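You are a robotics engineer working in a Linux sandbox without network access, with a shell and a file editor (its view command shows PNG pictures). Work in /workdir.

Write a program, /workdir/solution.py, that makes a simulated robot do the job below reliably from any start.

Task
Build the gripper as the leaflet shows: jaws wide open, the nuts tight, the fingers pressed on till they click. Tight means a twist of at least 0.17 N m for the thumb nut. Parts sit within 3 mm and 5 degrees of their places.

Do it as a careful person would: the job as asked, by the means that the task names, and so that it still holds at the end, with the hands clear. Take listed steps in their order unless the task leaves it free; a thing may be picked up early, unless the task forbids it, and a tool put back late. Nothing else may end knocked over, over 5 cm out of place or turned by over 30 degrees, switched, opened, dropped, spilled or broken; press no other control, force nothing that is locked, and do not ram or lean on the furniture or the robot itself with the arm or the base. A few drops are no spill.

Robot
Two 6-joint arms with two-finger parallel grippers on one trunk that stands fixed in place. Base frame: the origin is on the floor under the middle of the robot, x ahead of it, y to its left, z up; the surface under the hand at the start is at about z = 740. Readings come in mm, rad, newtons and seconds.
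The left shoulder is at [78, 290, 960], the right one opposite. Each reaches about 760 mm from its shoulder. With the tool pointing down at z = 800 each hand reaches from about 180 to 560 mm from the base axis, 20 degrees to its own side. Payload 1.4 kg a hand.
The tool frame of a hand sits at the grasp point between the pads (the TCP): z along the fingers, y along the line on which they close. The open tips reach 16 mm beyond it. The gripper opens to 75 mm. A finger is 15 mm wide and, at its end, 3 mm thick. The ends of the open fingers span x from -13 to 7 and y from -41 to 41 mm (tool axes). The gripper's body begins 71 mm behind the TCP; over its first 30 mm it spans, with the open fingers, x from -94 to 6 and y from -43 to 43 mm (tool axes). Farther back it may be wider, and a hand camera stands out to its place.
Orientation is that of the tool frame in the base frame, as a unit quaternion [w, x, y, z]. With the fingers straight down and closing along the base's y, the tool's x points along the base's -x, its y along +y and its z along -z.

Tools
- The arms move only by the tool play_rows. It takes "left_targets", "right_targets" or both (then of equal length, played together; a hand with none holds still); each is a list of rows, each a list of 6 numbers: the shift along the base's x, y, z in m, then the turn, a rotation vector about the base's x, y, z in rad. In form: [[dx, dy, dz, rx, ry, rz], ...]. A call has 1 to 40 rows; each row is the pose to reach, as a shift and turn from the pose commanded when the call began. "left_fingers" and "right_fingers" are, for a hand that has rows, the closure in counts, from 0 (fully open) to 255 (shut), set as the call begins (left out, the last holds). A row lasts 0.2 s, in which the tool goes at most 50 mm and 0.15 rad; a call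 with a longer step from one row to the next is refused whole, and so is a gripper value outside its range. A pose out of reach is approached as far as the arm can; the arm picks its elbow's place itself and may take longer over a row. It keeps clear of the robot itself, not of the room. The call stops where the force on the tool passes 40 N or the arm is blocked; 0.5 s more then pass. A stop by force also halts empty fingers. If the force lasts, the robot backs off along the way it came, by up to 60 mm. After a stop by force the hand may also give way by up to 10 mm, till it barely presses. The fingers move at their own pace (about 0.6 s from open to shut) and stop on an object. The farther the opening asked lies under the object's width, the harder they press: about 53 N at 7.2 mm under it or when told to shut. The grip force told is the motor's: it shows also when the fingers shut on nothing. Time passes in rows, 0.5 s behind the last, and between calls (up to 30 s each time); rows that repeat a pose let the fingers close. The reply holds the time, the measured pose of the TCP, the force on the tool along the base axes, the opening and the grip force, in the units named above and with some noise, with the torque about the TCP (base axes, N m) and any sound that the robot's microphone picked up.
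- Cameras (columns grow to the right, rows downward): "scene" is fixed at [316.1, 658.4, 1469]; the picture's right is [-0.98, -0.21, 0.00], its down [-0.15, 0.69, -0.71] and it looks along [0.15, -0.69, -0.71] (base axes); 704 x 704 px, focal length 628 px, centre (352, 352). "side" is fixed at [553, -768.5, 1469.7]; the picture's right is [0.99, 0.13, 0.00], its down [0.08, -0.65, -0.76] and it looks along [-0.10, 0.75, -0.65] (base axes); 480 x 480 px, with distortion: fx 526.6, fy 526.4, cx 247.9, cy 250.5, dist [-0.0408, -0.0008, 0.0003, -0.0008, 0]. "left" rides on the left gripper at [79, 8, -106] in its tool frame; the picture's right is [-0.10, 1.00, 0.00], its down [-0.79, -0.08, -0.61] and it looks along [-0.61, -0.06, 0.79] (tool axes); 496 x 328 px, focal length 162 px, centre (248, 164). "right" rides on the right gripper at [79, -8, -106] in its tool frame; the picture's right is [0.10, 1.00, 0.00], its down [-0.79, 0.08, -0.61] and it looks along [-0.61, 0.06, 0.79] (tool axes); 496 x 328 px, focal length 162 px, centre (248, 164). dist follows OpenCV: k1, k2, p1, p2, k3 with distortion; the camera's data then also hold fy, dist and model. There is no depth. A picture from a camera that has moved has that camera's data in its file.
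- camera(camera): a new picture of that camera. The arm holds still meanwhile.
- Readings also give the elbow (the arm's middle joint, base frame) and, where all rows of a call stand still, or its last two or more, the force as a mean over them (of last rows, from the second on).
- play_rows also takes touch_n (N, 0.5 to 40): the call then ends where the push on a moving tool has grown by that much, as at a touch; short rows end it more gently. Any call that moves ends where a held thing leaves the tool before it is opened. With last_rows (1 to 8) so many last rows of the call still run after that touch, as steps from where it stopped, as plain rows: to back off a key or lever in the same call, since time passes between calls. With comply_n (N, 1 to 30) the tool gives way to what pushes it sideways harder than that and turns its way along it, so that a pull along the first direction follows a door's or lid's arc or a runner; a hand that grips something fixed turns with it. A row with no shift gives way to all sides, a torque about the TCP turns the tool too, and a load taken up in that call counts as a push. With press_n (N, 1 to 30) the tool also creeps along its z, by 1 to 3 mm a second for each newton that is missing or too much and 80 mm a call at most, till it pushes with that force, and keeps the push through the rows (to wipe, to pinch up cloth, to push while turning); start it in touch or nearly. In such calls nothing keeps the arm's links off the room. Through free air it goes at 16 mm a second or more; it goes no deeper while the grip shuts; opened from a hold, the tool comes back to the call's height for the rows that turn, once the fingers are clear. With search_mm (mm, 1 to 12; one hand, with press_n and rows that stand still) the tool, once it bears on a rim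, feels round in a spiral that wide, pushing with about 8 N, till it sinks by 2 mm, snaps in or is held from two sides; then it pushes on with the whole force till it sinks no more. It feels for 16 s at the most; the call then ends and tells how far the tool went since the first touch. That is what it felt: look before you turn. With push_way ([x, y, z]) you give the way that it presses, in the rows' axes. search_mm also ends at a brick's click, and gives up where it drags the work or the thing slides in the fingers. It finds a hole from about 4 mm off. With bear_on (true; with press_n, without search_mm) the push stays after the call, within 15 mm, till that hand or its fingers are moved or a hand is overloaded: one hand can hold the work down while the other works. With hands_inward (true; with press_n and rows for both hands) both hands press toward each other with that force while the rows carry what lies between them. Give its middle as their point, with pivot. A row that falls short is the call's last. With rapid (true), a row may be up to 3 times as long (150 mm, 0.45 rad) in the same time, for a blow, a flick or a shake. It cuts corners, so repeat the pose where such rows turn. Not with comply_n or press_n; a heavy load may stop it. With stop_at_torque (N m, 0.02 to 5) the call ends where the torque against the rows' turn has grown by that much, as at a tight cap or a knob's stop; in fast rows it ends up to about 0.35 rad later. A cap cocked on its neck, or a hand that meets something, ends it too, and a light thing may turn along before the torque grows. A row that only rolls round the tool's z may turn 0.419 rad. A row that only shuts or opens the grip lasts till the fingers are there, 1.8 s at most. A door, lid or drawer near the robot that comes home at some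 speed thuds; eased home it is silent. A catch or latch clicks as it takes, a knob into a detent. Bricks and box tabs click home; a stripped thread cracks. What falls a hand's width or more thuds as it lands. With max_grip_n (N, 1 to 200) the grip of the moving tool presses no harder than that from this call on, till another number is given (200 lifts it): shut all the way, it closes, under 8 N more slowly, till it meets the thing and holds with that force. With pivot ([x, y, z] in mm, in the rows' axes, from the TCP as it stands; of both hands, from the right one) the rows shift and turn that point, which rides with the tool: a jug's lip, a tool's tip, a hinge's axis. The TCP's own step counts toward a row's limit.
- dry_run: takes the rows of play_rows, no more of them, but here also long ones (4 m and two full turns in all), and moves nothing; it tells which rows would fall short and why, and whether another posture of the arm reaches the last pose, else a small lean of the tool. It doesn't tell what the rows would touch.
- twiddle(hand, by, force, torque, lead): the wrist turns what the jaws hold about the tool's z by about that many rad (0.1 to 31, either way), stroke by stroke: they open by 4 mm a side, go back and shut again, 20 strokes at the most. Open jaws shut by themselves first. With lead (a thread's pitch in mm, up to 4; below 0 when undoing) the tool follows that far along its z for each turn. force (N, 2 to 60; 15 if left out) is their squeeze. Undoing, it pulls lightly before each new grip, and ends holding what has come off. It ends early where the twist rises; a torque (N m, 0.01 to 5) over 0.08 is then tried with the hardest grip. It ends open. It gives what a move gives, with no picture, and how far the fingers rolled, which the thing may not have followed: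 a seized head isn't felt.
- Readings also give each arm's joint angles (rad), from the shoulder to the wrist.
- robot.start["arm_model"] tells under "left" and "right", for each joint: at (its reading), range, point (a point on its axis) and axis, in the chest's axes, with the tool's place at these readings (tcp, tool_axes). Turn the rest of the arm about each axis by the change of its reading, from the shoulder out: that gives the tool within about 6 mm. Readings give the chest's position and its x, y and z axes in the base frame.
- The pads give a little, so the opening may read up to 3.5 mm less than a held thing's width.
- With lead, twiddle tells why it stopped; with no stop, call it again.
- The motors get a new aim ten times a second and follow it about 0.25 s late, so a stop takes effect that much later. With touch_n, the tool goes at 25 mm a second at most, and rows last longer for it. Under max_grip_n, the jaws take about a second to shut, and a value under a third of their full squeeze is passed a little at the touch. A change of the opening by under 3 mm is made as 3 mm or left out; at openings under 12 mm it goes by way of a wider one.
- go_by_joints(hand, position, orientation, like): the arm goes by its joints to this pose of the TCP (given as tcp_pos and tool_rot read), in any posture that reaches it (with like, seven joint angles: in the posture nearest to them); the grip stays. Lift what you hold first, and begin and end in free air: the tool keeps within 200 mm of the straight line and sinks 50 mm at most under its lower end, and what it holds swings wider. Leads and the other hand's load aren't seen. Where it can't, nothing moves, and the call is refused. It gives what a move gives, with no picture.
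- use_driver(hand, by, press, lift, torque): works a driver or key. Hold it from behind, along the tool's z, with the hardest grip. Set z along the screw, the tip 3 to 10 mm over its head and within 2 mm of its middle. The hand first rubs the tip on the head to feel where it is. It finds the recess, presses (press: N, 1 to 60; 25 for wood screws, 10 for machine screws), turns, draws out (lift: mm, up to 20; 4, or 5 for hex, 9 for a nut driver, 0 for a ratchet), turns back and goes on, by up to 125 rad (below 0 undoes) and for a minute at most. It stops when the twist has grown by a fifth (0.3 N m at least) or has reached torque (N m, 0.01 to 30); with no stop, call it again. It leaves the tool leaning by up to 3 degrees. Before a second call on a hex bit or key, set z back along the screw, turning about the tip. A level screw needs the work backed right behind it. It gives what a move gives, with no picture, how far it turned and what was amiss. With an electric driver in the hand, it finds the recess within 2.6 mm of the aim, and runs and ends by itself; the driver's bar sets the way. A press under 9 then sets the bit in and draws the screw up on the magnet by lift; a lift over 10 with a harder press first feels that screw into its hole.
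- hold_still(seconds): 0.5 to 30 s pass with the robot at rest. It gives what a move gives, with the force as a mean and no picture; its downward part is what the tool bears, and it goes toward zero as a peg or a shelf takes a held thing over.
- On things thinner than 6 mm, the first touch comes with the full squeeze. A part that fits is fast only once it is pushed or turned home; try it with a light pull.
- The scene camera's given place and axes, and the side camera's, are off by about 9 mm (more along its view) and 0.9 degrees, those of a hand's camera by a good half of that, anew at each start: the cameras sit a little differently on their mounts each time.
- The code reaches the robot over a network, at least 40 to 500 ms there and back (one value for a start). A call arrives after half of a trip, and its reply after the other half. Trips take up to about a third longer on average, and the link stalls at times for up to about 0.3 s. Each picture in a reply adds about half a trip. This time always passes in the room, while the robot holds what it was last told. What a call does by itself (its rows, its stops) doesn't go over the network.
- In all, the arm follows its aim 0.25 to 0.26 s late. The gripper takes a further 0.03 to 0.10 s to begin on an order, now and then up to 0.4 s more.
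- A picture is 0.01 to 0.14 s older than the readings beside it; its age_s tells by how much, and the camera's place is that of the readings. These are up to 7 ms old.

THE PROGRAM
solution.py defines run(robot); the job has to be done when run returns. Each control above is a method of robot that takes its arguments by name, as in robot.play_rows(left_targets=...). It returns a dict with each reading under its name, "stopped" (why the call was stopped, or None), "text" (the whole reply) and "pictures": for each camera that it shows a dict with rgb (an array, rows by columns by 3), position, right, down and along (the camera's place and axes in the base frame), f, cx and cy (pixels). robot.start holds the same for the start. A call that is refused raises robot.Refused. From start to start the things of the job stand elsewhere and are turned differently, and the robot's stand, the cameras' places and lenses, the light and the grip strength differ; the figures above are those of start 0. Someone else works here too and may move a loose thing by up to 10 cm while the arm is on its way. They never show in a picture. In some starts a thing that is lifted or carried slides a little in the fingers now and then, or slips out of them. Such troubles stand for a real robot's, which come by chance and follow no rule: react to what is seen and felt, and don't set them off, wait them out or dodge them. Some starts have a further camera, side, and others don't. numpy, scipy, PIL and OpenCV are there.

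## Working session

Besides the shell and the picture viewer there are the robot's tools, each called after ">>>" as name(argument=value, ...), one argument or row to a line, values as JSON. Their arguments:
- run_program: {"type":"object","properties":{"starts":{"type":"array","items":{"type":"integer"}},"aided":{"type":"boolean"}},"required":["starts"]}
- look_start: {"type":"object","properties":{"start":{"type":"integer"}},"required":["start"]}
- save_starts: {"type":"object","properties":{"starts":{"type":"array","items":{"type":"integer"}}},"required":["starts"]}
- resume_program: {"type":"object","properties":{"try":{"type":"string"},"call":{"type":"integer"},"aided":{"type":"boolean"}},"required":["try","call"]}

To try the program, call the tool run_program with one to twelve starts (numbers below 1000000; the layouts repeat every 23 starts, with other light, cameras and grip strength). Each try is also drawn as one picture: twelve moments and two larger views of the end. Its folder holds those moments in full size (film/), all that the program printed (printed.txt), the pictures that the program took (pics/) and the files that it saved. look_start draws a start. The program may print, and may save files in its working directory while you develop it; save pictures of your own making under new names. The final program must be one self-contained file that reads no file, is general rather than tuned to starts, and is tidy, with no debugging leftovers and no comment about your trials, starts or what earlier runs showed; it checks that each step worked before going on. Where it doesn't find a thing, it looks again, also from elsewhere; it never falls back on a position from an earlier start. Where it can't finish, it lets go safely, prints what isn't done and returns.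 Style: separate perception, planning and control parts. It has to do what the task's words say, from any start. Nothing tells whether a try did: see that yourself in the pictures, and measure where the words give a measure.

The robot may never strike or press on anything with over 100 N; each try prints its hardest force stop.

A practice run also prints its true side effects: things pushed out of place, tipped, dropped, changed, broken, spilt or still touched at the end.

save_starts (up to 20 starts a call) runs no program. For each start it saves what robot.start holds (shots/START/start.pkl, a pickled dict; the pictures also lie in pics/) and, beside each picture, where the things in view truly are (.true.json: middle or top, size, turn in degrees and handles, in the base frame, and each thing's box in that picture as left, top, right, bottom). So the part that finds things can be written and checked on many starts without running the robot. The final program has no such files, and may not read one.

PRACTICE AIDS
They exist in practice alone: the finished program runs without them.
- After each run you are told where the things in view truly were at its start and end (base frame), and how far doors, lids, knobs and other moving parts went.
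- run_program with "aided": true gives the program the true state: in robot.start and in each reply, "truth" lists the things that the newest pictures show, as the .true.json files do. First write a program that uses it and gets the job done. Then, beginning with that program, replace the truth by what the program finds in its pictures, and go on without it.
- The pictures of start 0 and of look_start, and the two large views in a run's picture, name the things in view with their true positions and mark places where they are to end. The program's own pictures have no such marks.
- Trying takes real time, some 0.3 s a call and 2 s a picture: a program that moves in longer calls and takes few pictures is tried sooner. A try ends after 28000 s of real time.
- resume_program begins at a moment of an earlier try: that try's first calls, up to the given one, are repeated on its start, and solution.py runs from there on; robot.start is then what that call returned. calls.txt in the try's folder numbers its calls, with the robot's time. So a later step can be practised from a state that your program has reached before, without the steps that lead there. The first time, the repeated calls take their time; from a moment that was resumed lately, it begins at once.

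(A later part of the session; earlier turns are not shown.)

```bash
cd /workdir && cat src/55_plan.py
```

```text
# ======================================================================================
# Planning: grips, free space, and the way of a part from where it lies to where it goes.
# ======================================================================================

PAD_CENTRE, JAW_TIP = np.array([-0.5, 0.0, 10.5]), np.array([1.25, 0.0, 15.6])
HOVER = 50.0


def box_points(*ranges, spacing=16.0):
    """Points on the surface of a box."""
    axes = [np.linspace(low, high, 2 + int((high - low) / spacing)) for low, high in ranges]
    grid = np.array(list(itertools.product(*axes)))
    return grid[((grid == grid.min(0)) | (grid == grid.max(0))).any(1)]


JAW_POINTS = JAWS[1].edges[::2, :3]
JAW_POINTS = np.r_[JAW_POINTS[JAW_POINTS[:, 2] > -50], JAWS[1].corners]
BODY_POINTS = np.concatenate([box_points((-30, 6), (-50, 50), (-70, -63)), box_points((-94, 6), (-43, 43), (-101, -71)),
                              box_points((-94, 6), (-52, 52), (-230, -101), spacing=30)])
CAMERA_POINTS = 17 * np.array([p / norm(p) for p in box_points((-1, 1), (-1, 1), (-1, 1), spacing=1.5)]) + (84, 0, -112)


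def jaw_points(opening):
    return np.r_[JAW_POINTS + (0, opening / 2, 0), JAW_POINTS * (1, -1, 1) - (0, opening / 2, 0)]


def body_points(side):
    return np.r_[BODY_POINTS, CAMERA_POINTS + (0, 8 * side, 0)]


class Grip:
    """A way to hold a part: the tool's pose in the part's frame, the width between the jaws, and a cost."""

    def __init__(self, tool, width, cost):
        self.tool, self.width, self.cost = tool, width, cost


def make_grips(kind, holds):
    """All the ways of approach that keep the hand off the part.

    A hold is a point, a closing direction, a width, a cost, and the height in the part's frame down to which the jaws
    reach (None: the middle of the pads comes to the point)."""
    grips, outline = [], SHAPES[kind].edges[:, :3]
    for point, closing, width, cost, floor in holds:
        for sign, pitch in itertools.product((1, -1), range(-180, 180, 5) if floor is None else range(-55, 56, 5)):
            across = sign * np.array(closing, float)
            axes = np.array([np.cross(across, -UP), across, -UP]).T @ rot_y(pitch * DEG)
            tool = pose(point - axes @ PAD_CENTRE, axes)
            if floor is not None:
                tool = raised(tool, floor - apply(tool, JAW_POINTS)[:, 2].min())
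            x, y, z = apply(inverse(tool), outline).T
            levels, outside = (-62, -8.8, 4, 15.6), np.abs(y) - width / 2
            in_jaw = ((z < 16.5) & (x < 7) & (x > np.interp(z, levels, (-61, -24, -16, -4.5)))
                      & (outside > 0.7) & (outside < np.interp(z, levels, (38, 17, 15, 13))))
            if z.min() > -58 and not in_jaw.any():
                grips.append(Grip(tool, width, cost))
    return grips


X_AXIS, Y_AXIS = (1, 0, 0), (0, 1, 0)
GRIPS = {kind: make_grips(kind, holds) for kind, holds in {
    "palm": [((0, 0, 19), rot_z(turn * DEG)[1], 8, 0, DECK + 2) for turn in range(0, 180, 15)],
    "wheel": [((0, 0, 6), Y_AXIS, 20, cost, floor) for cost, floor in ((0, 0), (4, None), (7, 5))],
    "pinion": [((0, 0, 6), rot_z(15 * DEG)[1], 34, cost, floor) for cost, floor in ((0, 0), (7, 5))],
    "rack": [((-46, 0, 20), Y_AXIS, 9.6, 0, 15), ((-46, 0, 27), X_AXIS, 11.6, 1, 23)] + [((x, 0, 6), Y_AXIS, 24, 2, 0) for x in (-14.5, 9, 32.5)],
    "keeper": [((x, 0, 3), Y_AXIS, 31, cost + abs(x) / 10, floor) for x in (0, -15, 15) for cost, floor in ((0, -2.5), (3, 0))],
    "nut": [((0, 0, 9), Y_AXIS, 24, cost, floor) for cost, floor in ((0, 0), (4, None), (7, 6))],
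    "finger": [((0, -8, 12), X_AXIS, 20, 0, 5), ((0, 12, 50), Y_AXIS, 16, 1, None), ((0, 0, 10), Y_AXIS, 42, 2, None)],
    "pad": [((0, 0, 14), closing, width, cost, floor) for closing, width in ((X_AXIS, 20), (Y_AXIS, 24)) for cost, floor in ((0, 0), (4, None), (3, 13))],
}.items()}

# How far the hand may tilt while it fits a part, and while it takes one from the table or leaves one there.
FITTING_TILT = {kind: angle * DEG for kind, angle in dict(wheel=30, pinion=30, rack=20, keeper=20, nut=1, finger=10, pad=10).items()}
TABLE_TILT = 55 * DEG
# Up to this distance from its shoulder a hand that points straight down can roll through its whole range.
TURNING_REACH = 482.0


def room_to_trunk(tools):
    """How far the wrist, the camera and the hand stay ahead of where they could meet the robot's own body."""
    points = np.array([(-44, 0, -166, 1), (79, 0, -106, 1), (0, 0, 0, 1), (-94, 0, -90, 1)])
    return (tools[..., 0, :] @ points.T - (207, 190, 202, 222)).min(-1)


def posture_costs(arm, tools):
    """How awkward each tool pose is for the arm, down there and hovering above; infinite if out of reach."""
    above = tools.copy()
    above[..., 2, 3] += HOVER
    joints = arm.solve(tools)
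    room = np.minimum(leeway(joints), leeway(arm.solve(above)))
    costs = 3 * ramp(room, 0.35, 0.05) ** 2 + 4 * ramp(joints[..., 2], 2.3, 2.7) + 0.5 * joints[..., 4] ** 2 + 0.1 * joints[..., 5] ** 2
    for failed in arm.shunned:
        away = tools[..., :3, :] - failed[:3]
        costs += 6 * ((norm(away[..., 3], axis=-1) < 25) & (norm(away[..., :3], axis=(-2, -1)) < 0.5))
    return np.where((room > 0.05) & (room_to_trunk(tools) > 0), costs + ramp(room_to_trunk(tools), 20, 0), np.inf)


def grip_costs(arm, terrain, frames, grips, gape, steepest, give=0.0):
    """The cost of each grip (columns) on a part at each pose (rows), with the jaws open by `gape` beyond its width."""
    tools = np.array(frames)[:, None] @ np.array([grip.tool for grip in grips])[None]
    tilt = np.arccos(np.clip(-tools[..., 2, 2], -1, 1))
    costs = np.full(tilt.shape, np.inf)
    level = (tilt < steepest + 0.02) & (np.abs(tools[..., 2, 1]) < 0.6)
    costs[level] = posture_costs(arm, tools[level]) + (tilt[level] / (25 * DEG)) ** 2
    widths = np.array([grip.width for grip in grips])
    for width in set(widths):
        chosen = np.isfinite(costs) & (widths == width)
        jaws = jaw_points(width + gape)
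        tight, roomy = (terrain.clearance(tools[chosen], jaws, margin) for margin in (1, 4))
        body = terrain.clearance(tools[chosen], body_points(arm.side), 10)
        costs[chosen] += np.where((tight > -0.6 - give) & (body > 3), 1.5 * ramp(roomy, -0.6, -3) + 2 * ramp(body, 15, 4), np.inf)
    return costs


class Move:
    """One arm takes a part, with its frame taken as `start`, by a grip and brings it to a goal."""

    def __init__(self, cost, arm=None, grip=None, start=None, goal=None):
        self.cost, self.arm, self.grip, self.start, self.goal = cost, arm, grip, start, goal


class Goals:
    """Poses to which a part may be brought, the cost of going on from each, and how far the hand may tilt there."""

    def __init__(self, poses, steepest=TABLE_TILT, costs=0.0, final=False):
        self.poses, self.steepest, self.costs, self.final = np.array(poses), steepest, np.reshape(costs, (-1, 1)), final

    def leaving_costs(self, arm, terrain, kind, grips):
        costs = grip_costs(arm, terrain, self.poses, grips, 6, self.steepest, 2.5 * (kind == "keeper")) + self.costs
        if self.final and kind == "nut":
            costs[norm(self.poses[:, :2, 3] - shoulder(arm.side)[:2], axis=1) > TURNING_REACH] = np.inf
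        return costs


def move_costs(arm, terrain, kind, starts, goals):
    """The cost of taking the part at each start (rows) with each grip (columns) to the best goal, and each grip's best goal."""
    grips = GRIPS[kind]
    leaving = goals.leaving_costs(arm, terrain, kind, grips)
    usable = np.flatnonzero(np.isfinite(leaving).any(0))
    totals = np.full((len(starts), len(grips)), np.inf)
    if len(usable):
        totals[:, usable] = grip_costs(arm, terrain, starts, [grips[i] for i in usable], 12, TABLE_TILT)
    return totals + leaving.min(0) + [grip.cost for grip in grips], leaving.argmin(0)


def best_move(arms, terrain, part, goals):
    """The cheapest move by one of the arms that brings the part to one of the goals, or None."""
    best, starts = Move(np.inf), [part.pose @ turn for turn in SYMMETRIES[part.kind]]
    for arm in arms:
        totals, goal = move_costs(arm, terrain, part.kind, starts, goals)
        start, grip = np.unravel_index(totals.argmin(), totals.shape)
        if totals[start, grip] < best.cost:
            best = Move(totals[start, grip], arm, GRIPS[part.kind][grip], starts[start], goals.poses[goal[grip]])
    return best if best.arm else None


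RELAY_PLACES = [(440, 300), (440, -300), (390, 170), (390, -170), (470, 0)]


def elbow_room(kind):
    return norm(SHAPES[kind].high - SHAPES[kind].low) / 2 + 20


def resting_places(terrain, kind, rests):
    """Poses in which a part could be left on free spots of the table; each row holds poses that look the same."""
    grid = np.array(list(itertools.product(range(260, 561, 15), range(-520, 521, 15))))
    grid = grid[terrain.room(grid) > elbow_room(kind)]
    spots = {tuple(grid[norm(grid - wish, axis=1).argmin()]) for wish in RELAY_PLACES if len(grid)}
    copies = SYMMETRIES[kind][::max(1, len(SYMMETRIES[kind]) // 4)]
    return np.array([[pose((*spot, 0)) @ turn @ RESTS[kind][index][0] @ copy for copy in copies]
                     for spot in sorted(spots) for turn in turns(18) for index in rests]).reshape(-1, len(copies), 4, 4)


def stages(arms, terrain, kind, seats):
    """The goals for a part, nearest to its seat first: the seats, places one move before them, places two moves before them."""
    goals = Goals([seat @ turn for seat in seats for turn in SYMMETRIES[kind]], FITTING_TILT[kind], final=True)
    yield goals
    for rests in ([0], range(1 if kind == "keeper" else len(RESTS[kind]))):
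        places = resting_places(terrain, kind, rests)
        poses = places.reshape(-1, 4, 4)
        onward = np.min([move_costs(arm, terrain, kind, poses, goals)[0].min(1) for arm in arms], 0)
        onward = np.repeat(onward.reshape(places.shape[:2]).min(1), places.shape[1])
        if not np.isfinite(onward).any():
            return
        goals = Goals(poses[np.isfinite(onward)], costs=2 * onward[np.isfinite(onward)])
        yield goals


def plan_move(arms, terrain, part, seats):
    """The next move on the part's way to one of the seats, and whether it ends there. An awkward move is weighed against a detour."""
    best, final, least = None, False, np.inf
    for detours, goals in enumerate(stages(arms, terrain, part.kind, seats)):
        move = best_move(arms, terrain, part, goals)
        if move and move.cost + 6 * detours < least:
            best, final, least = move, goals.final, move.cost + 6 * detours
        if least < 11 + 6 * detours:
            break
    return best, final


class Drag:
    """The shut jaws come down at `tool`, behind or on a part that no grip reaches, and draw it along by `shift`."""

    def __init__(self, cost, arm=None, tool=None, shift=None):
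        self.cost, self.arm, self.tool, self.shift = cost, arm, tool, shift


def plan_drag(arms, terrain, part):
    """A far part is drawn towards a shoulder; one that is hemmed in is pushed a short way to any side."""
    best, middle, own = Drag(np.inf), part.middle(), Terrain([(part.shape, part.pose)])
    far = min(norm((middle - shoulder(arm.side))[:2]) for arm in arms) > 560
    length, widest = (66.0, 40) if far else (36.0, 160)
    outline, top = part.shape.edges[:, :3], apply(part.pose, part.shape.corners)[:, 2].max()
    angles = np.array(list(itertools.product(range(2, 71, 4), range(-105, 106, 35)))) * DEG
    for arm, swerve in itertools.product(arms, np.arange(-widest, widest + 1, 20) * DEG):
        way = rot_z(heading(shoulder(arm.side) - middle) + swerve)[:, 0]
        course = np.array([shifted(part.pose, way * share * length) for share in np.linspace(0.4, 1, 5)])
        if (middle + way * length)[0] < 240 or terrain.clearance(course, outline, 2).min() < -3:
            continue
        ahead, aside, _ = ((apply(part.pose, outline) - middle) @ rot_z(heading(way))).T
        extent = -ahead[np.abs(aside) < 4].min()
        for behind in np.arange(0, extent + 16, 3):
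            tip = np.r_[(middle - way * behind)[:2], top + 30]
            tools = np.array([tool_at(arm.side, tip, *each) @ pose(-JAW_TIP) for each in angles])
            drop = own.clearance(tools, jaw_points(0), 1)
            tools[:, 2, 3] -= drop
            ends = tools.copy()
            ends[:, :3, 3] += way * length
            free = np.all([terrain.clearance(at, points, margin) > least for at in (tools, ends)
                           for points, margin, least in ((jaw_points(0), 4, -1), (body_points(arm.side), 10, 6))], 0)
            hook = np.clip(drop - 30, 0, 8)
            costs = posture_costs(arm, tools) + posture_costs(arm, ends) + angles[:, 0] + (3 if far else 0.5) * abs(swerve) + behind / 20
            costs = np.where(free, costs - hook / 2 + max(0, extent - behind) / 3, np.inf)
            if costs.min() < best.cost:
                best = Drag(costs.min(), arm, tools[costs.argmin()], way * length)
    return best if best.arm else None


def sites(world):
    """Poses of the palm at which a hand can work straight down on all of it, best first, each with the parts in its way."""
    poses = [world.palm] + [pose((x, y, TABLE_Z), rot_z(turn * DEG))
                            for x, y, turn in itertools.product(range(315, 421, 15), range(-200, 201, 20), range(0, 180, 15))]
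    poses = np.array(poses)
    spots = poses[:, :2] @ np.array([(x, y, 0, 1) for x, y in STUDS + [(-55, -18), (55, 18)]]).T
    reached = sum(norm(spots - shoulder(side)[:2, None], axis=1) < TURNING_REACH - 12 for side in (1, -1)) * (spots[:, 0] > 280)
    costs = np.where(reached > 0, 0.6 * (2 - reached), np.inf).sum(1) + norm(poses[:, :2, 3] - (345, 0), axis=1) / 200

    def in_the_way(shape, frame, margin):
        local = (apply(frame, shape.edges[::3, :3])[None] - poses[:, None, :3, 3]) @ poses[:, :3, :3]
        return (np.abs(local[..., :2]) < PALM.high[:2] + margin).all(2).any(1)

    blocking = np.array([in_the_way(part.shape, part.pose, 18) for part in world.loose]).reshape(-1, len(poses))
    blocking[:, 0] = False
    costs += 2 * blocking.sum(0) + 2 * (np.arange(len(poses)) > 0)
    if world.stand is not None:
        costs[1:][in_the_way(STAND, world.stand, 45)[1:]] = np.inf
    for index in np.argsort(costs)[:np.isfinite(costs).sum()]:
        yield poses[index], [part for part, blocks in zip(world.loose, blocking[:, index]) if blocks]


def transit(arm, terrain, goal, load=np.zeros((0, 3))):
    """A joint path to `goal`, arched by the shoulder as much as the hand and its load need to stay clear."""
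    points = np.r_[jaw_points(arm.opening)[::3], body_points(arm.side), load]
    start, change = arm.joints, goal - arm.joints
    way = displacement(arm.place_of(start), arm.place_of(goal))
    count = 2 + int(max(norm(way[:3]) / 38, norm(way[3:]) / 0.12, np.abs(change).max() / 0.12))
    shares = np.linspace(0, 1, count + 3)
    ends = terrain.clearance(np.array([arm.place_of(start), arm.place_of(goal)]), points, 15).min()
    for arch in np.arange(0, 0.6, 0.06):
        path = start + change * ramp(shares, 0.1 * (arch > 0), 1 - 0.1 * (arch > 0))[:, None]
        path[:, 1] -= arch * ramp(np.minimum(shares, 1 - shares), 0, 0.25)
        if terrain.clearance(np.array([arm.place_of(joints) for joints in path]), points, 15).min() > min(30, ends - 2):
            break
    return list(path[1:])


def viewpoint(arm, terrain, point, distance, tilt=0.0, roll=0.0, lean=0.0):
    """The tool pose nearest to the wished angles from which the camera has `point` well in view."""
    sight = arm.mount[:3, 3] + distance * np.array([-0.3, 0, 0.954])
    angles = np.array(list(itertools.product(range(-20, 61, 10), range(-100, 101, 20), (-20, 0, 20)))) * DEG
    tools = np.array([tool_at(arm.side, point, *each) @ pose(-sight) for each in angles])
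    costs = posture_costs(arm, tools) + (((angles - (tilt, roll, lean)) / (0.25, 0.5, 0.2)) ** 2).sum(1)
    costs[terrain.clearance(tools, np.r_[jaw_points(arm.opening), body_points(arm.side)], 20) < 30] = np.inf
    return tools[costs.argmin()] if np.isfinite(costs.min()) else None
```

```bash
cd /workdir && cat src/50_world.py; cat src/30_parts.py
```

```text
# ======================================================================================
# Perception, part 3: what is known of the table, and how far off the arms' readings are.
# ======================================================================================

ARM_ERRORS = np.r_[np.array([15, 15, 15, 40, 40, 40]) / 1000, 3, 3, 3, np.ones(3) * 1.5 * DEG]
ARM_NOISE = np.r_[np.array([1.2, 1.2, 1.2, 2, 2, 2]) / 1000, 0.25, 0.25, 0.25, np.ones(3) * 0.1 * DEG]


def fit_mount(arm):
    """Find the true place of a hand's camera from its view of the hand's own jaws."""
    data = arm.robot.camera(camera=arm.name)["pictures"][arm.name]
    picture, bodies = Picture(data, arm.mount), hand_bodies(arm.side, arm.opening)
    axes = np.eye(6)
    axes[:3, :3], axes[:3, 3:] = arm.mount[:3, :3], np.cross(np.eye(3), arm.mount[:3, 3])
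    prior = axes @ spread((3, 3, 6), 0.35) @ axes.T
    tries = [fit_pose(picture, bodies, pose(arm.mount[:3, 2] * depth), prior, search=16, reaches=(8, 5, 3)) for depth in range(-12, 13, 6)]
    fit = fit_pose(picture, bodies, max(tries, key=lambda fit: fit.agreement).pose, prior, reaches=(3, 3))
    log("mount", arm.name, fit.agreement, untwist(fit.pose) * (1, 1, 1, 57, 57, 57))
    return inverse(fit.pose) @ arm.mount


class Calibration:
    """A Kalman filter over the palm's place on the table (x, y, turn) and the errors of both arms."""

    def __init__(self, arms):
        self.slices = {arm: slice(3 + 12 * i, 15 + 12 * i) for i, arm in enumerate(arms)}
        self.state = np.zeros(3 + 12 * len(arms))
        self.covariance = np.diag(np.r_[np.zeros(3), np.tile(ARM_ERRORS, len(arms))] ** 2)

    def palm(self, state=None):
        x, y, turn = (self.state if state is None else state)[:3]
        return pose((x, y, TABLE_Z), rot_z(turn))

    def move_palm(self, frame):
        """Take the palm to be at about this pose, with no trust in it."""
        self.state[:3] = *frame[:2, 3], heading(frame[:, 0])
        self.covariance[:3], self.covariance[:, :3] = 0, 0
        self.unsettle(40)

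    def unsettle(self, shift):
        """The palm may have been pushed by about so many mm."""
        self.covariance[:3, :3] += np.diag([shift, shift, shift / 80]) ** 2

    def update(self, arm, seen, covariance):
        """Take in the palm's pose in the frame of the arm's camera."""
        def miss(state):
            return untwist(inverse(arm.tool(state[self.slices[arm]]) @ arm.mount @ seen) @ self.palm(state))

        state = self.state
        for _ in range(2):
            now = miss(state)
            slope = np.array([miss(state + step) - now for step in 1e-4 * np.eye(len(state))]).T / 1e-4
            wobble = slope[:, self.slices[arm]] * ARM_NOISE
            total = slope @ self.covariance @ slope.T + wobble @ wobble.T + 4 * covariance
            gain = self.covariance @ slope.T @ np.linalg.inv(total)
            news = now + slope @ (self.state - state)
            state = self.state - gain @ news
        surprise = news @ np.linalg.solve(total, news)
        if surprise < 40:
            self.state, self.covariance = state, self.covariance - gain @ slope @ self.covariance
            for each, part in self.slices.items():
                each.errors = state[part]
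        return surprise


class Part:
    """A part of the kit. Its pose is in the base frame while it is loose, and in the palm's once it is fitted."""

    def __init__(self, kind, frame, perched=False):
        self.kind, self.pose, self.shape = kind, frame, SHAPES[kind]
        self.perched = perched  # it lies on or against something
        self.missed = False  # the last picture of its place did not show it
        self.fast = kind not in ("nut", "finger", "pad")  # once fitted, it needs no more pressing or turning
        self.efforts = self.trials = 0  # strokes or pushes that it has had at its place, and attempts to tighten it

    def middle(self):
        return apply(self.pose, self.shape.middle)

    def rest(self):
        """The index of the way in which it lies, and the turn of its own frame with which it lies so."""
        def unlike(index, turn):
            lying = RESTS[self.kind][index][0]
            tilt = norm((self.pose @ turn)[2, :3] - lying[2, :3])
            return round(tilt + abs(apply(lying, self.shape.middle)[2] - self.middle()[2]) / 100, 3)

        return min(itertools.product(range(len(RESTS[self.kind])), SYMMETRIES[self.kind]), key=lambda pair: unlike(*pair))

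    def lay(self, frame):
        """Take it to lie on the table as near to this pose as it can."""
        self.pose, self.perched = frame, False
        index, turn = self.rest()
        lying = RESTS[self.kind][index][0] @ inverse(turn)
        self.pose = pose((*self.middle()[:2], 0), rot_z(heading((frame @ inverse(lying))[:, 0]))) @ lying
        return self


class World:
    def __init__(self, arms):
        self.calibration = Calibration(arms)
        self.loose, self.fitted, self.stand = [], [], None
        self.missing = {}  # for each kind of which a part has to be looked for: where it was last
        self.strayed = set()  # kinds of which a part has fallen, so that it may lie any way up
        self.phantoms = []  # poses at which a perched part was found and then not confirmed

    @property
    def palm(self):
        return self.calibration.palm()

    def assembly(self, kinds=tuple(SHAPES)):
        return [(PALM, np.eye(4))] + [(part.shape, part.pose) for part in self.fitted if part.kind in kinds]

    def bodies(self, without=None):
        palm = self.palm
        built = [(PALM, palm)] + [(part.shape, palm @ part.pose) for part in self.fitted if part is not without]
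        return (built * (without is None or without.kind != "palm") + [(part.shape, part.pose) for part in self.loose if part is not without]
                + [(STAND, self.stand)] * (self.stand is not None))

    def open_places(self, kind):
        """The places for a kind of part, in the palm's frame, that are still empty."""
        if kind in BEARERS:
            bearer, offset = BEARERS[kind]
            places = [part.pose @ offset for part in self.fitted if part.kind == bearer]
        else:
            places = PLACES[kind]
        return [place for place in places if all(part.kind != kind or gap(part.pose, place) > 20 for part in self.fitted)]

    def see_palm(self, arm, picture, others=()):
        """The palm's pose as this picture shows it, or None. It also refines the calibration."""
        def hidden_by(frame, firm):
            return list(others) + [(part.shape, frame @ part.pose) for part in self.fitted if part.kind not in firm]

        palm, firm = self.palm, ("wheel", "keeper")
        fit = fit_pose(picture, self.assembly(firm), palm, spread(3, 1), hidden_by(palm, firm), search=10, reaches=(5, 3, 2), tries=2)
        if not fit.good(0.72, 50):
            found = find_palm(picture, self.assembly(), others, near=palm).pose
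            fit = max(fit, fit_pose(picture, self.assembly(firm), found, spread(3, 1), hidden_by(found, firm)), key=lambda fit: fit.agreement)
        if not fit.good(0.55 if gap(fit.pose, palm) < 6 else 0.62, 50):
            return None
        fit = fit_pose(picture, self.assembly(firm[:1]), fit.pose, spread(1.5, 0.7), hidden_by(fit.pose, firm[:1]), reaches=(2, 2))
        seen = inverse(picture.camera) @ fit.pose
        if self.calibration.update(arm, seen, fit.covariance) >= 40:
            self.calibration.move_palm(fit.pose)
            self.calibration.update(arm, seen, fit.covariance)
        picture.camera, picture.hand = arm.tool() @ arm.mount, hand_bodies(arm.side, arm.opening, arm.tool())
        log("palm", arm.name, round(fit.agreement, 2), fit.samples, untwist(inverse(self.palm) @ picture.camera @ seen) * (1, 1, 1, 57, 57, 57))
        return picture.camera @ seen

    def lay(self, part, frame):
        """Take a loose part to lie near this pose: on the table or, if it is a keeper, on the stand's rails."""
        part.lay(frame)
        if part.kind == "keeper" and self.stand is not None:
            local = inverse(self.stand) @ part.pose
            if abs(local[0, 3]) < 18 and abs(local[1, 3]) < 48 and abs(wrap(heading(local[:, 0]), HALF)) < 0.4:
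                part.pose[2, 3] = TABLE_Z + STAND_HEIGHT
        return part

    def see_lying(self, picture, part, others):
        """Fit a loose part near its known place; None unless it is there."""
        index, _ = part.rest()
        scale = picture.f / max(apply(inverse(picture.camera), part.middle())[2], 1)
        others = self.bodies(part) + list(others)
        if scale < (0.7 if part.perched else 1 / COARSEST) or look_at(picture, part.shape, part.pose, others)[0] < 0.5:
            return None
        doubt = on_table(part.pose, 10, 5 if part.kind == "keeper" else 2, 0.5, 8 if RESTS[part.kind][index][1] else 0.01)
        if part.perched:
            doubt = on_table(part.pose, 6, 5, 8, 8)
        fit = fit_pose(picture, [(part.shape, np.eye(4))], part.pose, doubt, others, search=min(24, 22 * scale), reaches=(6, 4, 2), tries=3)
        likeness = look_at(picture, part.shape, fit.pose, others)[1]
        part.missed = not fit.good(0.6) or likeness < 0.3
        if part.missed:
            log("missed", part.kind, part.middle(), fit.agreement, fit.samples, likeness)
            if likeness < 0.15 and scale > 0.6:
                self.forget(part)
            return None
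        if part.kind == "nut" and part.kind in self.strayed and index < 2 and scale > 0.9:
            fit = settle_way_up(picture, fit, others)
        if part.perched:
            part.pose = fit.pose
        else:
            self.lay(part, fit.pose)
        return fit

    def forget(self, part):
        if part in self.loose:
            self.loose.remove(part)
            self.phantoms += [part.pose] * part.perched

    def lose(self, part, place):
        """The part has fallen, or is not at its place on the palm."""
        self.fitted = [each for each in self.fitted if each is not part]
        self.missing[part.kind] = place
        self.strayed.add(part.kind)

    def known_bodies(self):
        return [body for body in self.bodies() if not any(part.missed and body[1] is part.pose for part in self.loose)]

    def known(self, kind):
        return sum(part.kind == kind and not part.missed for part in self.loose + self.fitted)

    def see_loose(self, picture, others=()):
        """Bring the loose parts up to date with a picture. Gives the fits of the known parts that it shows."""
        fits = {part: self.see_lying(picture, part, others) for part in list(self.loose)}
        habit = {kind: 0.03 if kind in self.strayed else 0.15 for kind in COUNTS}
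        for kinds in ([kind for kind in COUNTS if kind != "pad"], ["pad"]):
            for kind, fit in find_parts(picture, self.known_bodies() + [(PALM_SURROUND, self.palm)] + list(others), kinds, habit):
                part = self.lay(Part(kind, fit.pose), fit.pose)
                self.add(part, [each for each in fits if fits[each]])
                fits[part] = fit
            self.place_stand()
        return fits

    def see_perched(self, picture, kind):
        fit = find_perched(picture, self.known_bodies(), kind, self.phantoms[-3:])
        if fit:
            log("perched", kind, fit.agreement, fit.samples, fit.detail, fit.pose[2, :3])
            self.add(Part(kind, fit.pose, perched=True), [part for part in self.loose if not part.missed])

    def add(self, new, confirmed):
        """Take in a part that was found; it replaces one of its kind that cannot be where it was thought to be."""
        kin = [part for part in self.loose if part.kind == new.kind]
        complete = len(kin) + sum(part.kind == new.kind for part in self.fitted) >= COUNTS[new.kind]
        doubtful = [part for part in kin if part not in confirmed and (gap(part.pose, new.pose) < 30 or complete and part.missed)]
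        log("found", new.kind, new.rest()[0], new.middle(), len(doubtful))
        if doubtful:
            self.loose.remove(min(doubtful, key=lambda part: gap(part.pose, new.pose)))
        self.loose.append(new)

    def place_stand(self):
        """The stand is under the two keepers as long as they lie side by side."""
        keepers = [part for part in self.loose if part.kind == "keeper" and not part.perched]
        if len(keepers) == 2 and abs(gap(keepers[0].pose, keepers[1].pose) - 2 * STAND_OFFSET) < 6:
            across = keepers[1].middle() - keepers[0].middle()
            self.stand = pose((*(keepers[0].middle() + across / 2)[:2], TABLE_Z), rot_z(heading(across) + math.pi / 2))
            for keeper in keepers:
                keeper.pose[2, 3] = TABLE_Z + STAND_HEIGHT

    def see_fitted(self, picture, palm, part, others=(), slack=1.0):
        """Fit a part on the palm near its known place; the fit's pose is in the palm's frame."""
        doubt = {"pinion": spread(0.15 * slack, (0.1, 0.1, 8)), "rack": spread((3, 0.4 * slack, 0.2 * slack), (0.3, 0.2, 0.3)),
                 "finger": spread((2, 0.7 * slack, 0.7 * slack), slack), "nut": spread((0.4, 0.4, 0.8 * slack), 0.4 * slack),
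                 "pad": spread((0.8, 0.8, 1.3 * slack), 0.4 * slack)}.get(part.kind, spread(0.4 * slack, 0.4 * slack))
        others = [(PALM, palm)] + [(each.shape, palm @ each.pose) for each in self.fitted if each is not part] + list(others)
        fit = fit_pose(picture, [(part.shape, np.eye(4))], palm @ part.pose, doubt, others,
                       search={"rack": 14, "pad": 12}.get(part.kind, 0), reaches=(4, 3, 2), tries=3)
        fit.share, fit.likeness = look_at(picture, part.shape, fit.pose, others)
        fit.pose = inverse(palm) @ fit.pose
        log("fitted", part.kind, fit.agreement, fit.samples, fit.share, fit.likeness, untwist(inverse(part.pose) @ fit.pose) * (1, 1, 1, 57, 57, 57))
        return fit

    def slide_rack(self, rack, x):
        """A rack's place with the tenon end `x` nearer to its stop than in the middle; what it bears moves along."""
        side = np.sign(rack.pose[1, 3])
        offset = np.array([side * x - rack.pose[0, 3], 0, 0])
        for part in self.fitted:
            if part is rack or part.kind in BEARERS and part.pose[0, 3] * side > 0:
                part.pose = shifted(part.pose, offset)


def travel_of(rack):
    """How far out a rack in the palm's frame is; the jaws are wide open at RACK_STOP."""
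    return rack[0, 3] * np.sign(rack[1, 3])


# ======================================================================================
# The kit and the hand. A part's frame lies in the middle of its underside as assembled.
# ======================================================================================

DECK = 12.0
STUDS = [(-27.0, -46.25), (27.0, -46.25), (27.0, 46.25), (-27.0, 46.25)]
HALF_TURN = pose(rotation=rot_z(math.pi))
TOOTH_PITCH = 2.5 * math.pi


def make_palm():
    shape = Shape("dark", 2.0).box(-88, 88, -62, 62, 0, DECK, material="plate")
    shape.cylinder(0, 0, 4, DECK, DECK + 13.5, "steel")
    for frame in (np.eye(4), HALF_TURN):
        shape.box(24, 80, -12, 12, DECK, DECK + 4, frame=frame)
        shape.box(65.8, 72, 16.25, 35.75, DECK, DECK + 7.1, frame=frame)
        shape.box(46, 54, 38.1, 60, DECK, DECK + 12, frame=frame)
        shape.box(-54, -46, 38.1, 60, DECK, DECK + 12, frame=frame)
    for x, y in STUDS:
        shape.cylinder(x, y, 5, DECK, DECK + 12, "steel").cylinder(x, y, 3, DECK + 12, 39.7, "steel")
    return shape.finish()


def make_pinion():
    shape = Shape("yellow").cylinder(0, 0, 12, 0, 12).hole(0, 0, 4.1, 12)
    tooth = [(11.7, -2.1), (15, -1.9), (17.5, -0.6), (17.5, 0.6), (15, 1.9), (11.7, 2.1)]
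    for i in range(12):
        shape.prism(tooth, 0, 12, pose(rotation=rot_z(i * 30 * DEG)))
    return shape.finish()


def make_rack():
    shape = Shape("orange", 2.0).box(-56, 56, -12, 6.5, 0, 12)
    shape.box(-55, -37, -4.8, 4.8, 12, 20).box(-51.8, -40.2, -4.8, 4.8, 20, 34.8)
    for x in -34.2 + TOOTH_PITCH * np.arange(12):
        shape.prism([(x - 3.3, 6.5), (x + 3.3, 6.5), (x + 0.8, 12), (x - 0.8, 12)], 0, 12)
    return shape.finish()


def make_finger():
    shape = Shape("teal").box(-10, 10, -21, -4.1, 0, 19).box(-5.8, 5.8, 4, 20, 38.2, 61)
    upright = pose(rotation=np.array([[0, 0, 1], [1, 0, 0], [0, 1, 0]]))
    return shape.prism([(-4.1, 0), (21, 0), (21, 38.2), (2.9, 38.2), (-4.1, 19)], -10, 10, upright).finish()


def make_jaw(side):
    """One finger of the robot's hand; its gripping face is the plane y = 0."""
    shape = Shape("gripper", 2.5)
    levels = [(15.6, -3.5, 2.7), (4, -14.8, 5), (-8.8, -23, 6.85), (-49.4, -50.7, 23.65), (-62.4, -60, 23.8)]
    rings = [[(6, 0, z), (6, side * thick, z), (back, side * thick, z), (back, 0, z)] for z, back, thick in levels]
    for lower, upper in zip(rings, rings[1:]):
        shape.loft(lower, upper)
    return shape.finish()


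PALM = make_palm()
PALM_SURROUND = Shape("steel", 50).box(-96, 96, -70, 70, 0, 30).finish()
STAND = Shape("steel", 3).box(-42, -34, -46, 46, 0, 9).box(34, 42, -46, 46, 0, 9).box(-34, 34, -5, 5, 0, 4).finish()
SHAPES = {
    "palm": PALM,
    "wheel": Shape("green", 1.2).cylinder(0, 0, 10, 0.6, 11.3).hole(0, 0, 5.2, 11.3).finish(),
    "pinion": make_pinion(),
    "rack": make_rack(),
    "keeper": Shape("purple", 2.0).box(-54, 54, -15.5, 15.5, 0, 6).hole(27, 0, 3.1, 6).hole(-27, 0, 3.1, 6).finish(),
    "nut": Shape("brass", 1.2).cylinder(0, 0, 12, 4.5, 13.9).cylinder(0, 0, 6.8, 0, 4.5).hole(0, 0, 3.1, 13.9).hole(0, 0, 3.3, 0).finish(),
    "finger": make_finger(),
    "pad": Shape("dark").box(-10, 10, -12, 12, 0, 27.5).finish(),
}
STAND_HEIGHT, STAND_OFFSET = 9.0, 30.5


def rest(kind, rotation, lift=0.0):
    """The pose of a part that lies on the table with its middle over the origin."""
    corners = SHAPES[kind].corners @ rotation.T
    middle = rotation @ SHAPES[kind].middle
    return pose((-middle[0], -middle[1], TABLE_Z + lift - min(0, corners[:, 2].min())), rotation)


UPRIGHT, ON_FRONT, ON_BACK = np.eye(3), rot_x(-math.pi / 2), rot_x(math.pi / 2)
ON_LEFT, ON_RIGHT, UPSIDE_DOWN = rot_y(-math.pi / 2), rot_y(math.pi / 2), rot_x(math.pi)
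FULL, HALF = 2 * math.pi, math.pi

# The ways in which each part can lie, upright first, each with the turn about the vertical after which it looks the same (0: round).
RESTS = {
    "palm": [(rest("palm", UPRIGHT), HALF)],
    "wheel": [(rest("wheel", UPRIGHT), 0), (rest("wheel", ON_BACK), HALF)],
    "pinion": [(rest("pinion", UPRIGHT), 30 * DEG)],
    "rack": [(rest("rack", way), FULL) for way in (UPRIGHT, ON_BACK, ON_FRONT)],
    "keeper": [(rest("keeper", UPRIGHT), HALF), (rest("keeper", UPRIGHT, STAND_HEIGHT), HALF)],
    "nut": [(rest("nut", UPRIGHT), 0), (rest("nut", UPSIDE_DOWN), 0), (rest("nut", ON_BACK), FULL)],
    "finger": [(rest("finger", way), FULL) for way in (UPRIGHT, ON_LEFT, ON_RIGHT, ON_FRONT)],
    "pad": [(rest("pad", way), HALF) for way in (UPRIGHT, ON_LEFT, ON_BACK, UPSIDE_DOWN)],
}
# The rests in which the kit is laid out, where that is not upright on the table.
USUAL_RESTS = {"keeper": (1,), "finger": (1, 2)}

# The leaflet's steps in their order, and the places of the parts: in the palm's frame, or in that of the part that bears them.
COUNTS = {"wheel": 4, "pinion": 1, "rack": 2, "keeper": 2, "nut": 4, "finger": 2, "pad": 2}
RACK_STOP = 9.8
RACK_PLACE = pose((RACK_STOP - 1.3, 24.5, DECK), HALF_TURN[:3, :3])
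PLACES = {
    "wheel": [pose((x, y, DECK)) for x, y in STUDS],
    "pinion": [pose((0, 0, DECK), rot_z(2 * DEG))],
    "rack": [RACK_PLACE, HALF_TURN @ RACK_PLACE],
    "keeper": [pose((0, y, 24.7)) for _, y in STUDS[::2]],
    "nut": [pose((x, y, 30.7)) for x, y in STUDS],
}
BEARERS = {"finger": ("rack", pose((-46, 12.5, 20))), "pad": ("finger", pose((0, 12, 38.2)))}


def turns(count):
    return [pose(rotation=rot_z(2 * math.pi * i / count)) for i in range(count)]


def flipped(kind):
    """The pose, in a part's frame, of the same part turned upside down."""
    return pose((0, 0, SHAPES[kind].high[2]), UPSIDE_DOWN)


# The turns in a part's own frame after which it is the same part.
SYMMETRIES = {kind: turns(count) for kind, count in dict(palm=2, wheel=24, pinion=12, rack=1, keeper=2, nut=24, finger=1, pad=2).items()}

JAWS = {side: make_jaw(side) for side in (1, -1)}
SLIDES = {side: Shape("gripper", 2.5).box(-30, 6, *sorted((23.8 * side, -34.8 * side)), -69.7, -63.1).finish() for side in (1, -1)}
HAND_BODY = Shape("steel").box(-94, -2, -60, 60, -125, -72).finish()


def hand_bodies(side, opening, tool=np.eye(4)):
    """The parts of a hand that its own camera sees; `side` is 1 for the left hand and -1 for the right."""
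    jaws = [(JAWS[s], tool @ pose((0, s * opening / 2, 0))) for s in (1, -1)]
    return jaws + [(SLIDES[side], tool @ pose((0, side * opening / 2, 0))), (HAND_BODY, tool)]
```

```bash
cd /workdir && cat lg.sh; cat build.py; cat exp/rig.py; ls runs | tail -15; grep -n "==\|hook\|dragged\|TROUBLE\|REPLAN" runs/019_start3/full.txt | head -60
```

```text
#!/bin/bash
# lg.sh run from to [exclude regex]
awk -v a=$2 -v b=$3 '$1>=a && $1<=b' $(ls -d runs/$1*|tail -1)/full.txt | grep -vE "^ *[0-9]+ (${4:-hover|palm|back|fitted rack}) " | sed -E 's/np\.float(64|32)//g; s/ +/ /g; s/\[ /[/g; s/ \]/]/g' | cut -c1-${W:-140}
"""build.py            final file;   build.py dev [state.pkl] ['extra code']   with the logging rig"""
import sys,glob,re
src=''.join(open(f).read() for f in sorted(glob.glob('/workdir/src/[0-9]*.py')))
if sys.argv[1:]:
    src+=open('/workdir/exp/rig.py').read()
    for a in sys.argv[2:]: src+=f'RESUME = {"/workdir/"+a!r}\n' if a.endswith('.pkl') else open(a).read() if a.endswith('.py') else a+'\n'
else: src=re.sub(r'^ *(log|keep|checkpoint)\(.*\n','',src,flags=re.M)
compile(src,'solution.py','exec');open('/workdir/solution.py','w').write(src);print(len(src.splitlines()),'lines')


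# ---------------------------------------------------------------- development only
import pickle, time, traceback, sys, io
np.set_printoptions(precision=1, suppress=True, linewidth=200)
LOG, SHOTS, NOW, SPY = [], [], [0.0], [None]
OUT, LIMIT, COUNT = [], [2400, 7], [0]
def log(*a):
    print("%4.0f" % NOW[0], *[round(float(x), 2) if isinstance(x, (float, np.floating)) else (np.array2string(x, precision=2) if isinstance(x, np.ndarray) and np.abs(x).max(initial=0) < 1 else x) for x in a], flush=True, file=OUT[0])
_print = print
def print(*a, **k):
    if "file" not in k: log("PRINT", *a); COUNT[0] += 1
    _print(*a, **k)
class Spy:
    def __init__(s, robot):
        s.r, s.start, s.Refused, s.truth, s.n = robot, robot.start, robot.Refused, robot.start.get("truth"), 0
    def __getattr__(s, name):
        def call(**kw):
            t0 = time.time(); o = getattr(s.r, name)(**kw)
            s.n += 1
            NOW[0] = o.get("time_s", NOW[0])
            if o.get("truth"): s.truth = o["truth"]
            LOG.append(dict(name=name, kw=kw, o={k: v for k, v in o.items() if k != "pictures"}, n=s.n, t0=t0, t1=time.time()))
            if o.get("stopped"): log("STOP", s.n, name, o["stopped"][:110])
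            extra = [k for k in o if k not in KEYS and not k.startswith(("left", "right", "stop"))]
            if extra: log("call", s.n, name, str({k: o[k] for k in extra})[:250])
            return o
        return call
KEYS = {"arm_model", "stopped", "text", "time_s", "chest position", "chest axes", "truth", "pictures", "taken"}
NAMED = dict(SHAPES, stand=STAND)
def keep(tag, picture, arm, bodies, **kw):
    if picture is None: return
    names = {id(v): k for k, v in NAMED.items()}
    SHOTS.append(dict(tag=tag, png=cv2.imencode(".png", picture.rgb.astype(np.uint8))[1], camera=picture.camera, f=picture.f, cx=picture.centre[0] + .5, cy=picture.centre[1] + .5, time=NOW[0], n=SPY[0].n,
                      hand=arm and (arm.side, arm.opening, arm.tool()), bodies=[(names[id(s)], f.copy()) for s, f in bodies], truth=SPY[0].truth, **kw))
    log("pic", len(SHOTS) - 1, tag)
def dump():
    pickle.dump(dict(log=LOG, shots=SHOTS), open("log.pkl", "wb"))
class Saver(pickle.Pickler):
    def persistent_id(s, o):
        if o is SPY[0]: return ("robot", "")
        if isinstance(o, Shape): return ("shape", [k for k, v in NAMED.items() if v is o][0])
        if isinstance(o, type) and globals().get(o.__name__) is o and o.__module__ == Shape.__module__: return ("class", o.__name__)
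class Loader(pickle.Unpickler):
    def persistent_load(s, p): return SPY[0] if p[0] == "robot" else NAMED[p[1]] if p[0] == "shape" else globals()[p[1]]
def checkpoint(builder):
    import os; os.makedirs("states", exist_ok=True)
    with open("states/%d.pkl" % SPY[0].n, "wb") as f: Saver(f).dump(builder)
    if NOW[0] > LIMIT[0] or COUNT[0] > LIMIT[1]: raise RuntimeError("dev limit")
    log("-- checkpoint", SPY[0].n, builder.to_do()[:1], "cpu", round(time.process_time()))
RESUME = None
final_run = run
def run(robot):
    SPY[0] = spy = Spy(robot); OUT[:] = [open('full.txt', 'w')]
    try:
        if RESUME:
            spy.n = int(RESUME.split("/")[-1][:-4]); builder = Loader(open(RESUME, "rb")).load(); builder.work()
        else: final_run(spy)
    except Exception:
        log(traceback.format_exc()); _print(traceback.format_exc()[-600:])
    dump()
018_start22
018_start3
018_start7
019_start0
019_start1
019_start12
019_start13
019_start14
019_start2
019_start21
019_start3
019_start4
019_start6
019_start8
019_start9
53:  84 == wheel right 0.03 tilt [0, 0] 20 [360.9 -95.4 740. ] [313.   25.5 752. ]
69: 124 == wheel right 0.25 tilt [5, 5] 20 [470.6  -6.4 740. ] [395.8  63.3 752. ]
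85: 160 == wheel right 0.65 tilt [5, 5] 20 [528.9 -55.3 740. ] [289.3  74.  752. ]
101: 197 == wheel right 2.96 tilt [30, 30] 20 [ 654.1 -191.6  740. ] [373.2 111.9 752. ]
142: 257 == pinion right 6.81 tilt [45, 45] 34 [676.5 -49.3 740. ] [410. 185. 740.]
154: 293 == pinion left 0.01 tilt [0, 0] 34 [411.  188.8 740. ] [342.   68.1 752. ]
170: 331 == rack left 0.04 tilt [0, 0] 9.6 [371.5 436.  740. ] [367.5  70.7 752. ]
196: 369 == rack left 0.7 tilt [10, 10] 9.6 [614.5 254.3 740. ] [316.6  64.8 752. ]
227: 432 == keeper right 0.96 tilt [0, 0] 31 [ 496.1 -170.1  749. ] [300.3  47.2 764.7]
248: 474 == keeper right 1.36 tilt [10, 10] 31 [ 556.6 -192.7  749. ] [384.2  86.  764.7]
268: 514 == nut right 0.35 tilt [0, 0] 24 [ 247.4 -157.1  740. ] [289.1  71.9 770.7]
341: 782 == nut left 0.0 tilt [0, 0] 24 [257.5 -79.3 740. ] [391.8  59.6 770.7]
410:1039 == nut right 0.0 tilt [0, 0] 24 [ 492.7 -379.2  740. ] [310.3  14.8 770.7]
484:1343 == nut right 1.68 tilt [20, 20] 24 [ 607.9 -384.7  740. ] [470.   5. 740.]
495:1382 == nut left 0.19 tilt [0, 0] 24 [469.2   5.7 740. ] [349.7  97.7 770.7]
570:1632 == finger left 8.26 tilt [35, 55] 16 [533.5  96.4 750. ] [ 395. -175.  740.]
582:1669 == finger right 0.01 tilt [0, 0] 20 [ 396.5 -179.3  740. ] [364.6   8.9 772. ]
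606:1716 == drag finger left [659.6  22.4 750. ] [-59.9  27.7   0. ]
611:1742 hook [ 2.7 -1.4 -1.4 -0.5 -0.6 -0.2] [-2.8  0.8  1.6]
612:1747 dragged [-0.6 -0.7 -1.8  0.1  0.2  0.3] [ 4.2 -1.3  1.1]
620:1752 == drag finger left [614.3  62.9 750. ] [-60.7  26.    0. ]
625:1767 hook [ 1.5 -1.  -3.4 -0.2 -0.5 -0. ] [-0.1  0.1  1.3]
626:1771 dragged [-1.3  1.  -5.9  0.2  0.5  0.2] [ 3.4 -2.2 -0.1]
631:1776 == finger right 7.98 tilt [45, 45] 16 [564.6 120.3 750. ] [ 395. -175.  740.]
644:1816 == finger right 0.02 tilt [0, 0] 20 [ 395.6 -173.8  740. ] [285.4  88.8 772. ]
667:1856 == pad left 0.12 tilt [0, 0] 20 [454.3 243.3 740. ] [296.   95.6 810.3]
713:1958 == pad right 3.13 tilt [30, 30] 24 [565.1  20.7 740. ] [ 440. -295.  740.]
725:1994 == pad right 0.06 tilt [0, 0] 20 [ 438.7 -295.1  740. ] [355.6   0.2 810.2]
```

```bash
cd /workdir && ./lg.sh 019_start3 1716 1816 'hover|palm|back|fitted rack' | head -50; ./lg.sh 019_start3 1856 1960 | head -50
```

```text
1716 pic 91 verify
1716 fitted finger 0.98 145 1.0 1.0 [-0.1 0.1 1.7 0.2 0.1 0.6]
1716 -- checkpoint 557 ['finger'] cpu 149
1716 == drag finger left [659.6 22.4 750.] [-59.9 27.7 0.]
1734 pic 92 part
1734 part finger 0.98 167 0.71 [17.4 12.3 0.3 0.2 -0.3 2.8]
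1742 hook [2.7 -1.4 -1.4 -0.5 -0.6 -0.2] [-2.8 0.8 1.6]
1747 dragged [-0.6 -0.7 -1.8 0.1 0.2 0.3] [4.2 -1.3 1.1]
1752 missed pad [562.2 16.8 753.8] 0.29 97 0.82
1752 found keeper 1 [886.3 104.6 752.] 0
1752 found pad 0 [576.4 23.8 753.8] 1
1752 pic 93 part
1752 part finger 0.96 165 0.6 [-9.1 5.4 -0.9 0.3 -0.3 -6.9]
1752 -- checkpoint 566 ['finger'] cpu 154
1752 == drag finger left [614.3 62.9 750.] [-60.7 26. 0.]
1759 pic 94 part
1759 part finger 0.93 167 0.71 [0.12 -0.17 -0.49 0.05 -0.21 -0.59]
1767 hook [1.5 -1. -3.4 -0.2 -0.5 -0.] [-0.1 0.1 1.3]
1771 dragged [-1.3 1. -5.9 0.2 0.5 0.2] [3.4 -2.2 -0.1]
1776 pic 95 part
1776 part finger 0.95 169 0.93 [-8.6 6.8 -0.6 0.1 -0.3 -11.3]
1776 -- checkpoint 574 ['finger'] cpu 157
1776 == finger right 7.98 tilt [45, 45] 16 [564.6 120.3 750.] [395. -175. 740.]
1791 missed keeper [871.4 107.3 743.] 0.42 147 0.1
1791 pic 96 part
1791 part finger 0.82 158 0.88 [-0.5 -3.9 -1.6 0.2 -0.2 -0.5]
1795 landed [0.34 -0.5 -0.98] [0.5 -0.6 1.7] [-3. -3.9 3.4]
1797 closed 15.1 16
1807 load 0.65 107 0.9 [-0.6 0.2 2.2 -0.2 0.4 -0.2]
1807 slid? 0.6 110 [-2.5 0.1 4.7 -0.1 0.3 -0.1]
1807 pic 97 load
1811 put [0.6 1.2 -3.5 -0. 0.2 -0.2] [-2.6 0.4 1.7]
1816 -- checkpoint 586 ['finger'] cpu 159
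1816 == finger right 0.02 tilt [0, 0] 20 [395.6 -173.8 740.] [285.4 88.8 772.]
1856 pic 100 verify
1856 fitted finger 0.75 169 1.0 0.98 [0.39 -0.71 -0.48 0.6 -0.77 0.93]
1856 -- checkpoint 604 ['pad'] cpu 169
1856 == pad left 0.12 tilt [0, 0] 20 [454.3 243.3 740.] [296. 95.6 810.3]
1878 pic 101 part
1878 part pad 0.99 99 0.0 [9.8 14.7 -0.7 -0. -0.2 4.5]
1882 landed [1.3 -0.4 0.3] [-1.5 -0.1 -0.] [-0.6 -0.3 7.1]
1884 closed 18.2 20
1891 load 0.75 47 0.0 [0.44 -0.1 0.31 0.02 -0.75 -0.03]
1891 slid? 0.83 47 [-1.3 -0.1 2.7 0. -0.1 -0.]
1891 pic 102 both
1891 fitted finger 0.94 204 0.91 0.99 [-0.5 -1.1 -0. 0.1 0.8 0.2]
1895 peck [-0.4 0.8 20.4 0.1 0. 0.] [-0.2 0.9 5.8] [-0.73 0.43 0.]
1895 load 0.85 47 0.0 [-0.27 -0.07 0.22 0.01 -0.65 -0.03]
1895 pic 103 both
1895 fitted finger 0.98 175 0.78 0.99 [-0.27 0.29 0.35 -0.59 0.76 0.18]
1895 seen [0. 1.4 20.3 1.3 -0.7 -0.1]
1898 lowered 6 [0.7 2.7 -0.8 0.8 -1.1 -0.1] [-1.2 -0.3 2.8]
1900 press 12 [1.1 2.9 -1.3 0.8 -1.2 -0.1] [0.2 -0.6 9.4] 0.52 0
1902 press 16 [0.9 2.6 -1.1 0.8 -1.3 -0.1] [0.1 -0.3 8.] 0.43 0
1904 press 20 [0.9 3.4 -2.2 0.9 -1.2 -0.1] [-0.9 0.4 14.9] 0.7 0
1906 press 24 [0.9 3.3 -2. 0.9 -1.2 -0.1] [0.5 -0.3 15.1] 0.94 0
1907 press 28 [0.8 3.6 -2.4 1. -1.2 -0.1] [0.9 -0.8 18.7] 1.26 0
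1909 press 32 [0.7 4.2 -3. 1. -1.3 -0.] [0.9 -0.3 22.5] 1.42 0
1911 press 36 [-0.5 4.9 -3.8 1.2 -1. -0.] [0.5 0.6 25.1] 1.1 0
1913 press 40 [-1.6 5.6 -5.3 1.4 -0.9 -0.1] [0.8 0.2 27.6] 0.08 0
1914 press 44 [-2. 6.7 -7.8 1.7 -0.7 -0.1] [-0.1 -0.4 30.] -1.95 0
1916 press 48 [-2.9 6.3 -8. 1.8 -0.6 -0.1] [-0. 0.4 33.3] -1.5 0
1927 pic 104 verify
1927 fitted pad 0.9 117 1.0 0.98 [1.5 -0. -0.8 -0.5 1.2 0.5]
1927 -- checkpoint 631 ['jaws'] cpu 172
1942 fitted finger 0.89 95 0.64 0.99 [0.12 -0.73 0. 0.3 -0.05 -0.13]
1946 landed [0.1 0.7 1.1] [-0.67 0.58 -0.99] [0.7 0.4 2.6]
1948 closed 19.5 20
1958 pic 105 verify
1958 fitted finger 0.88 97 0.63 0.99 [0.7 -1.7 2. 0.2 -0.5 -0.6]
1958 -- checkpoint 643 ['pad'] cpu 174
1958 == pad right 3.13 tilt [30, 30] 24 [565.1 20.7 740.] [440. -295. 740.]
```

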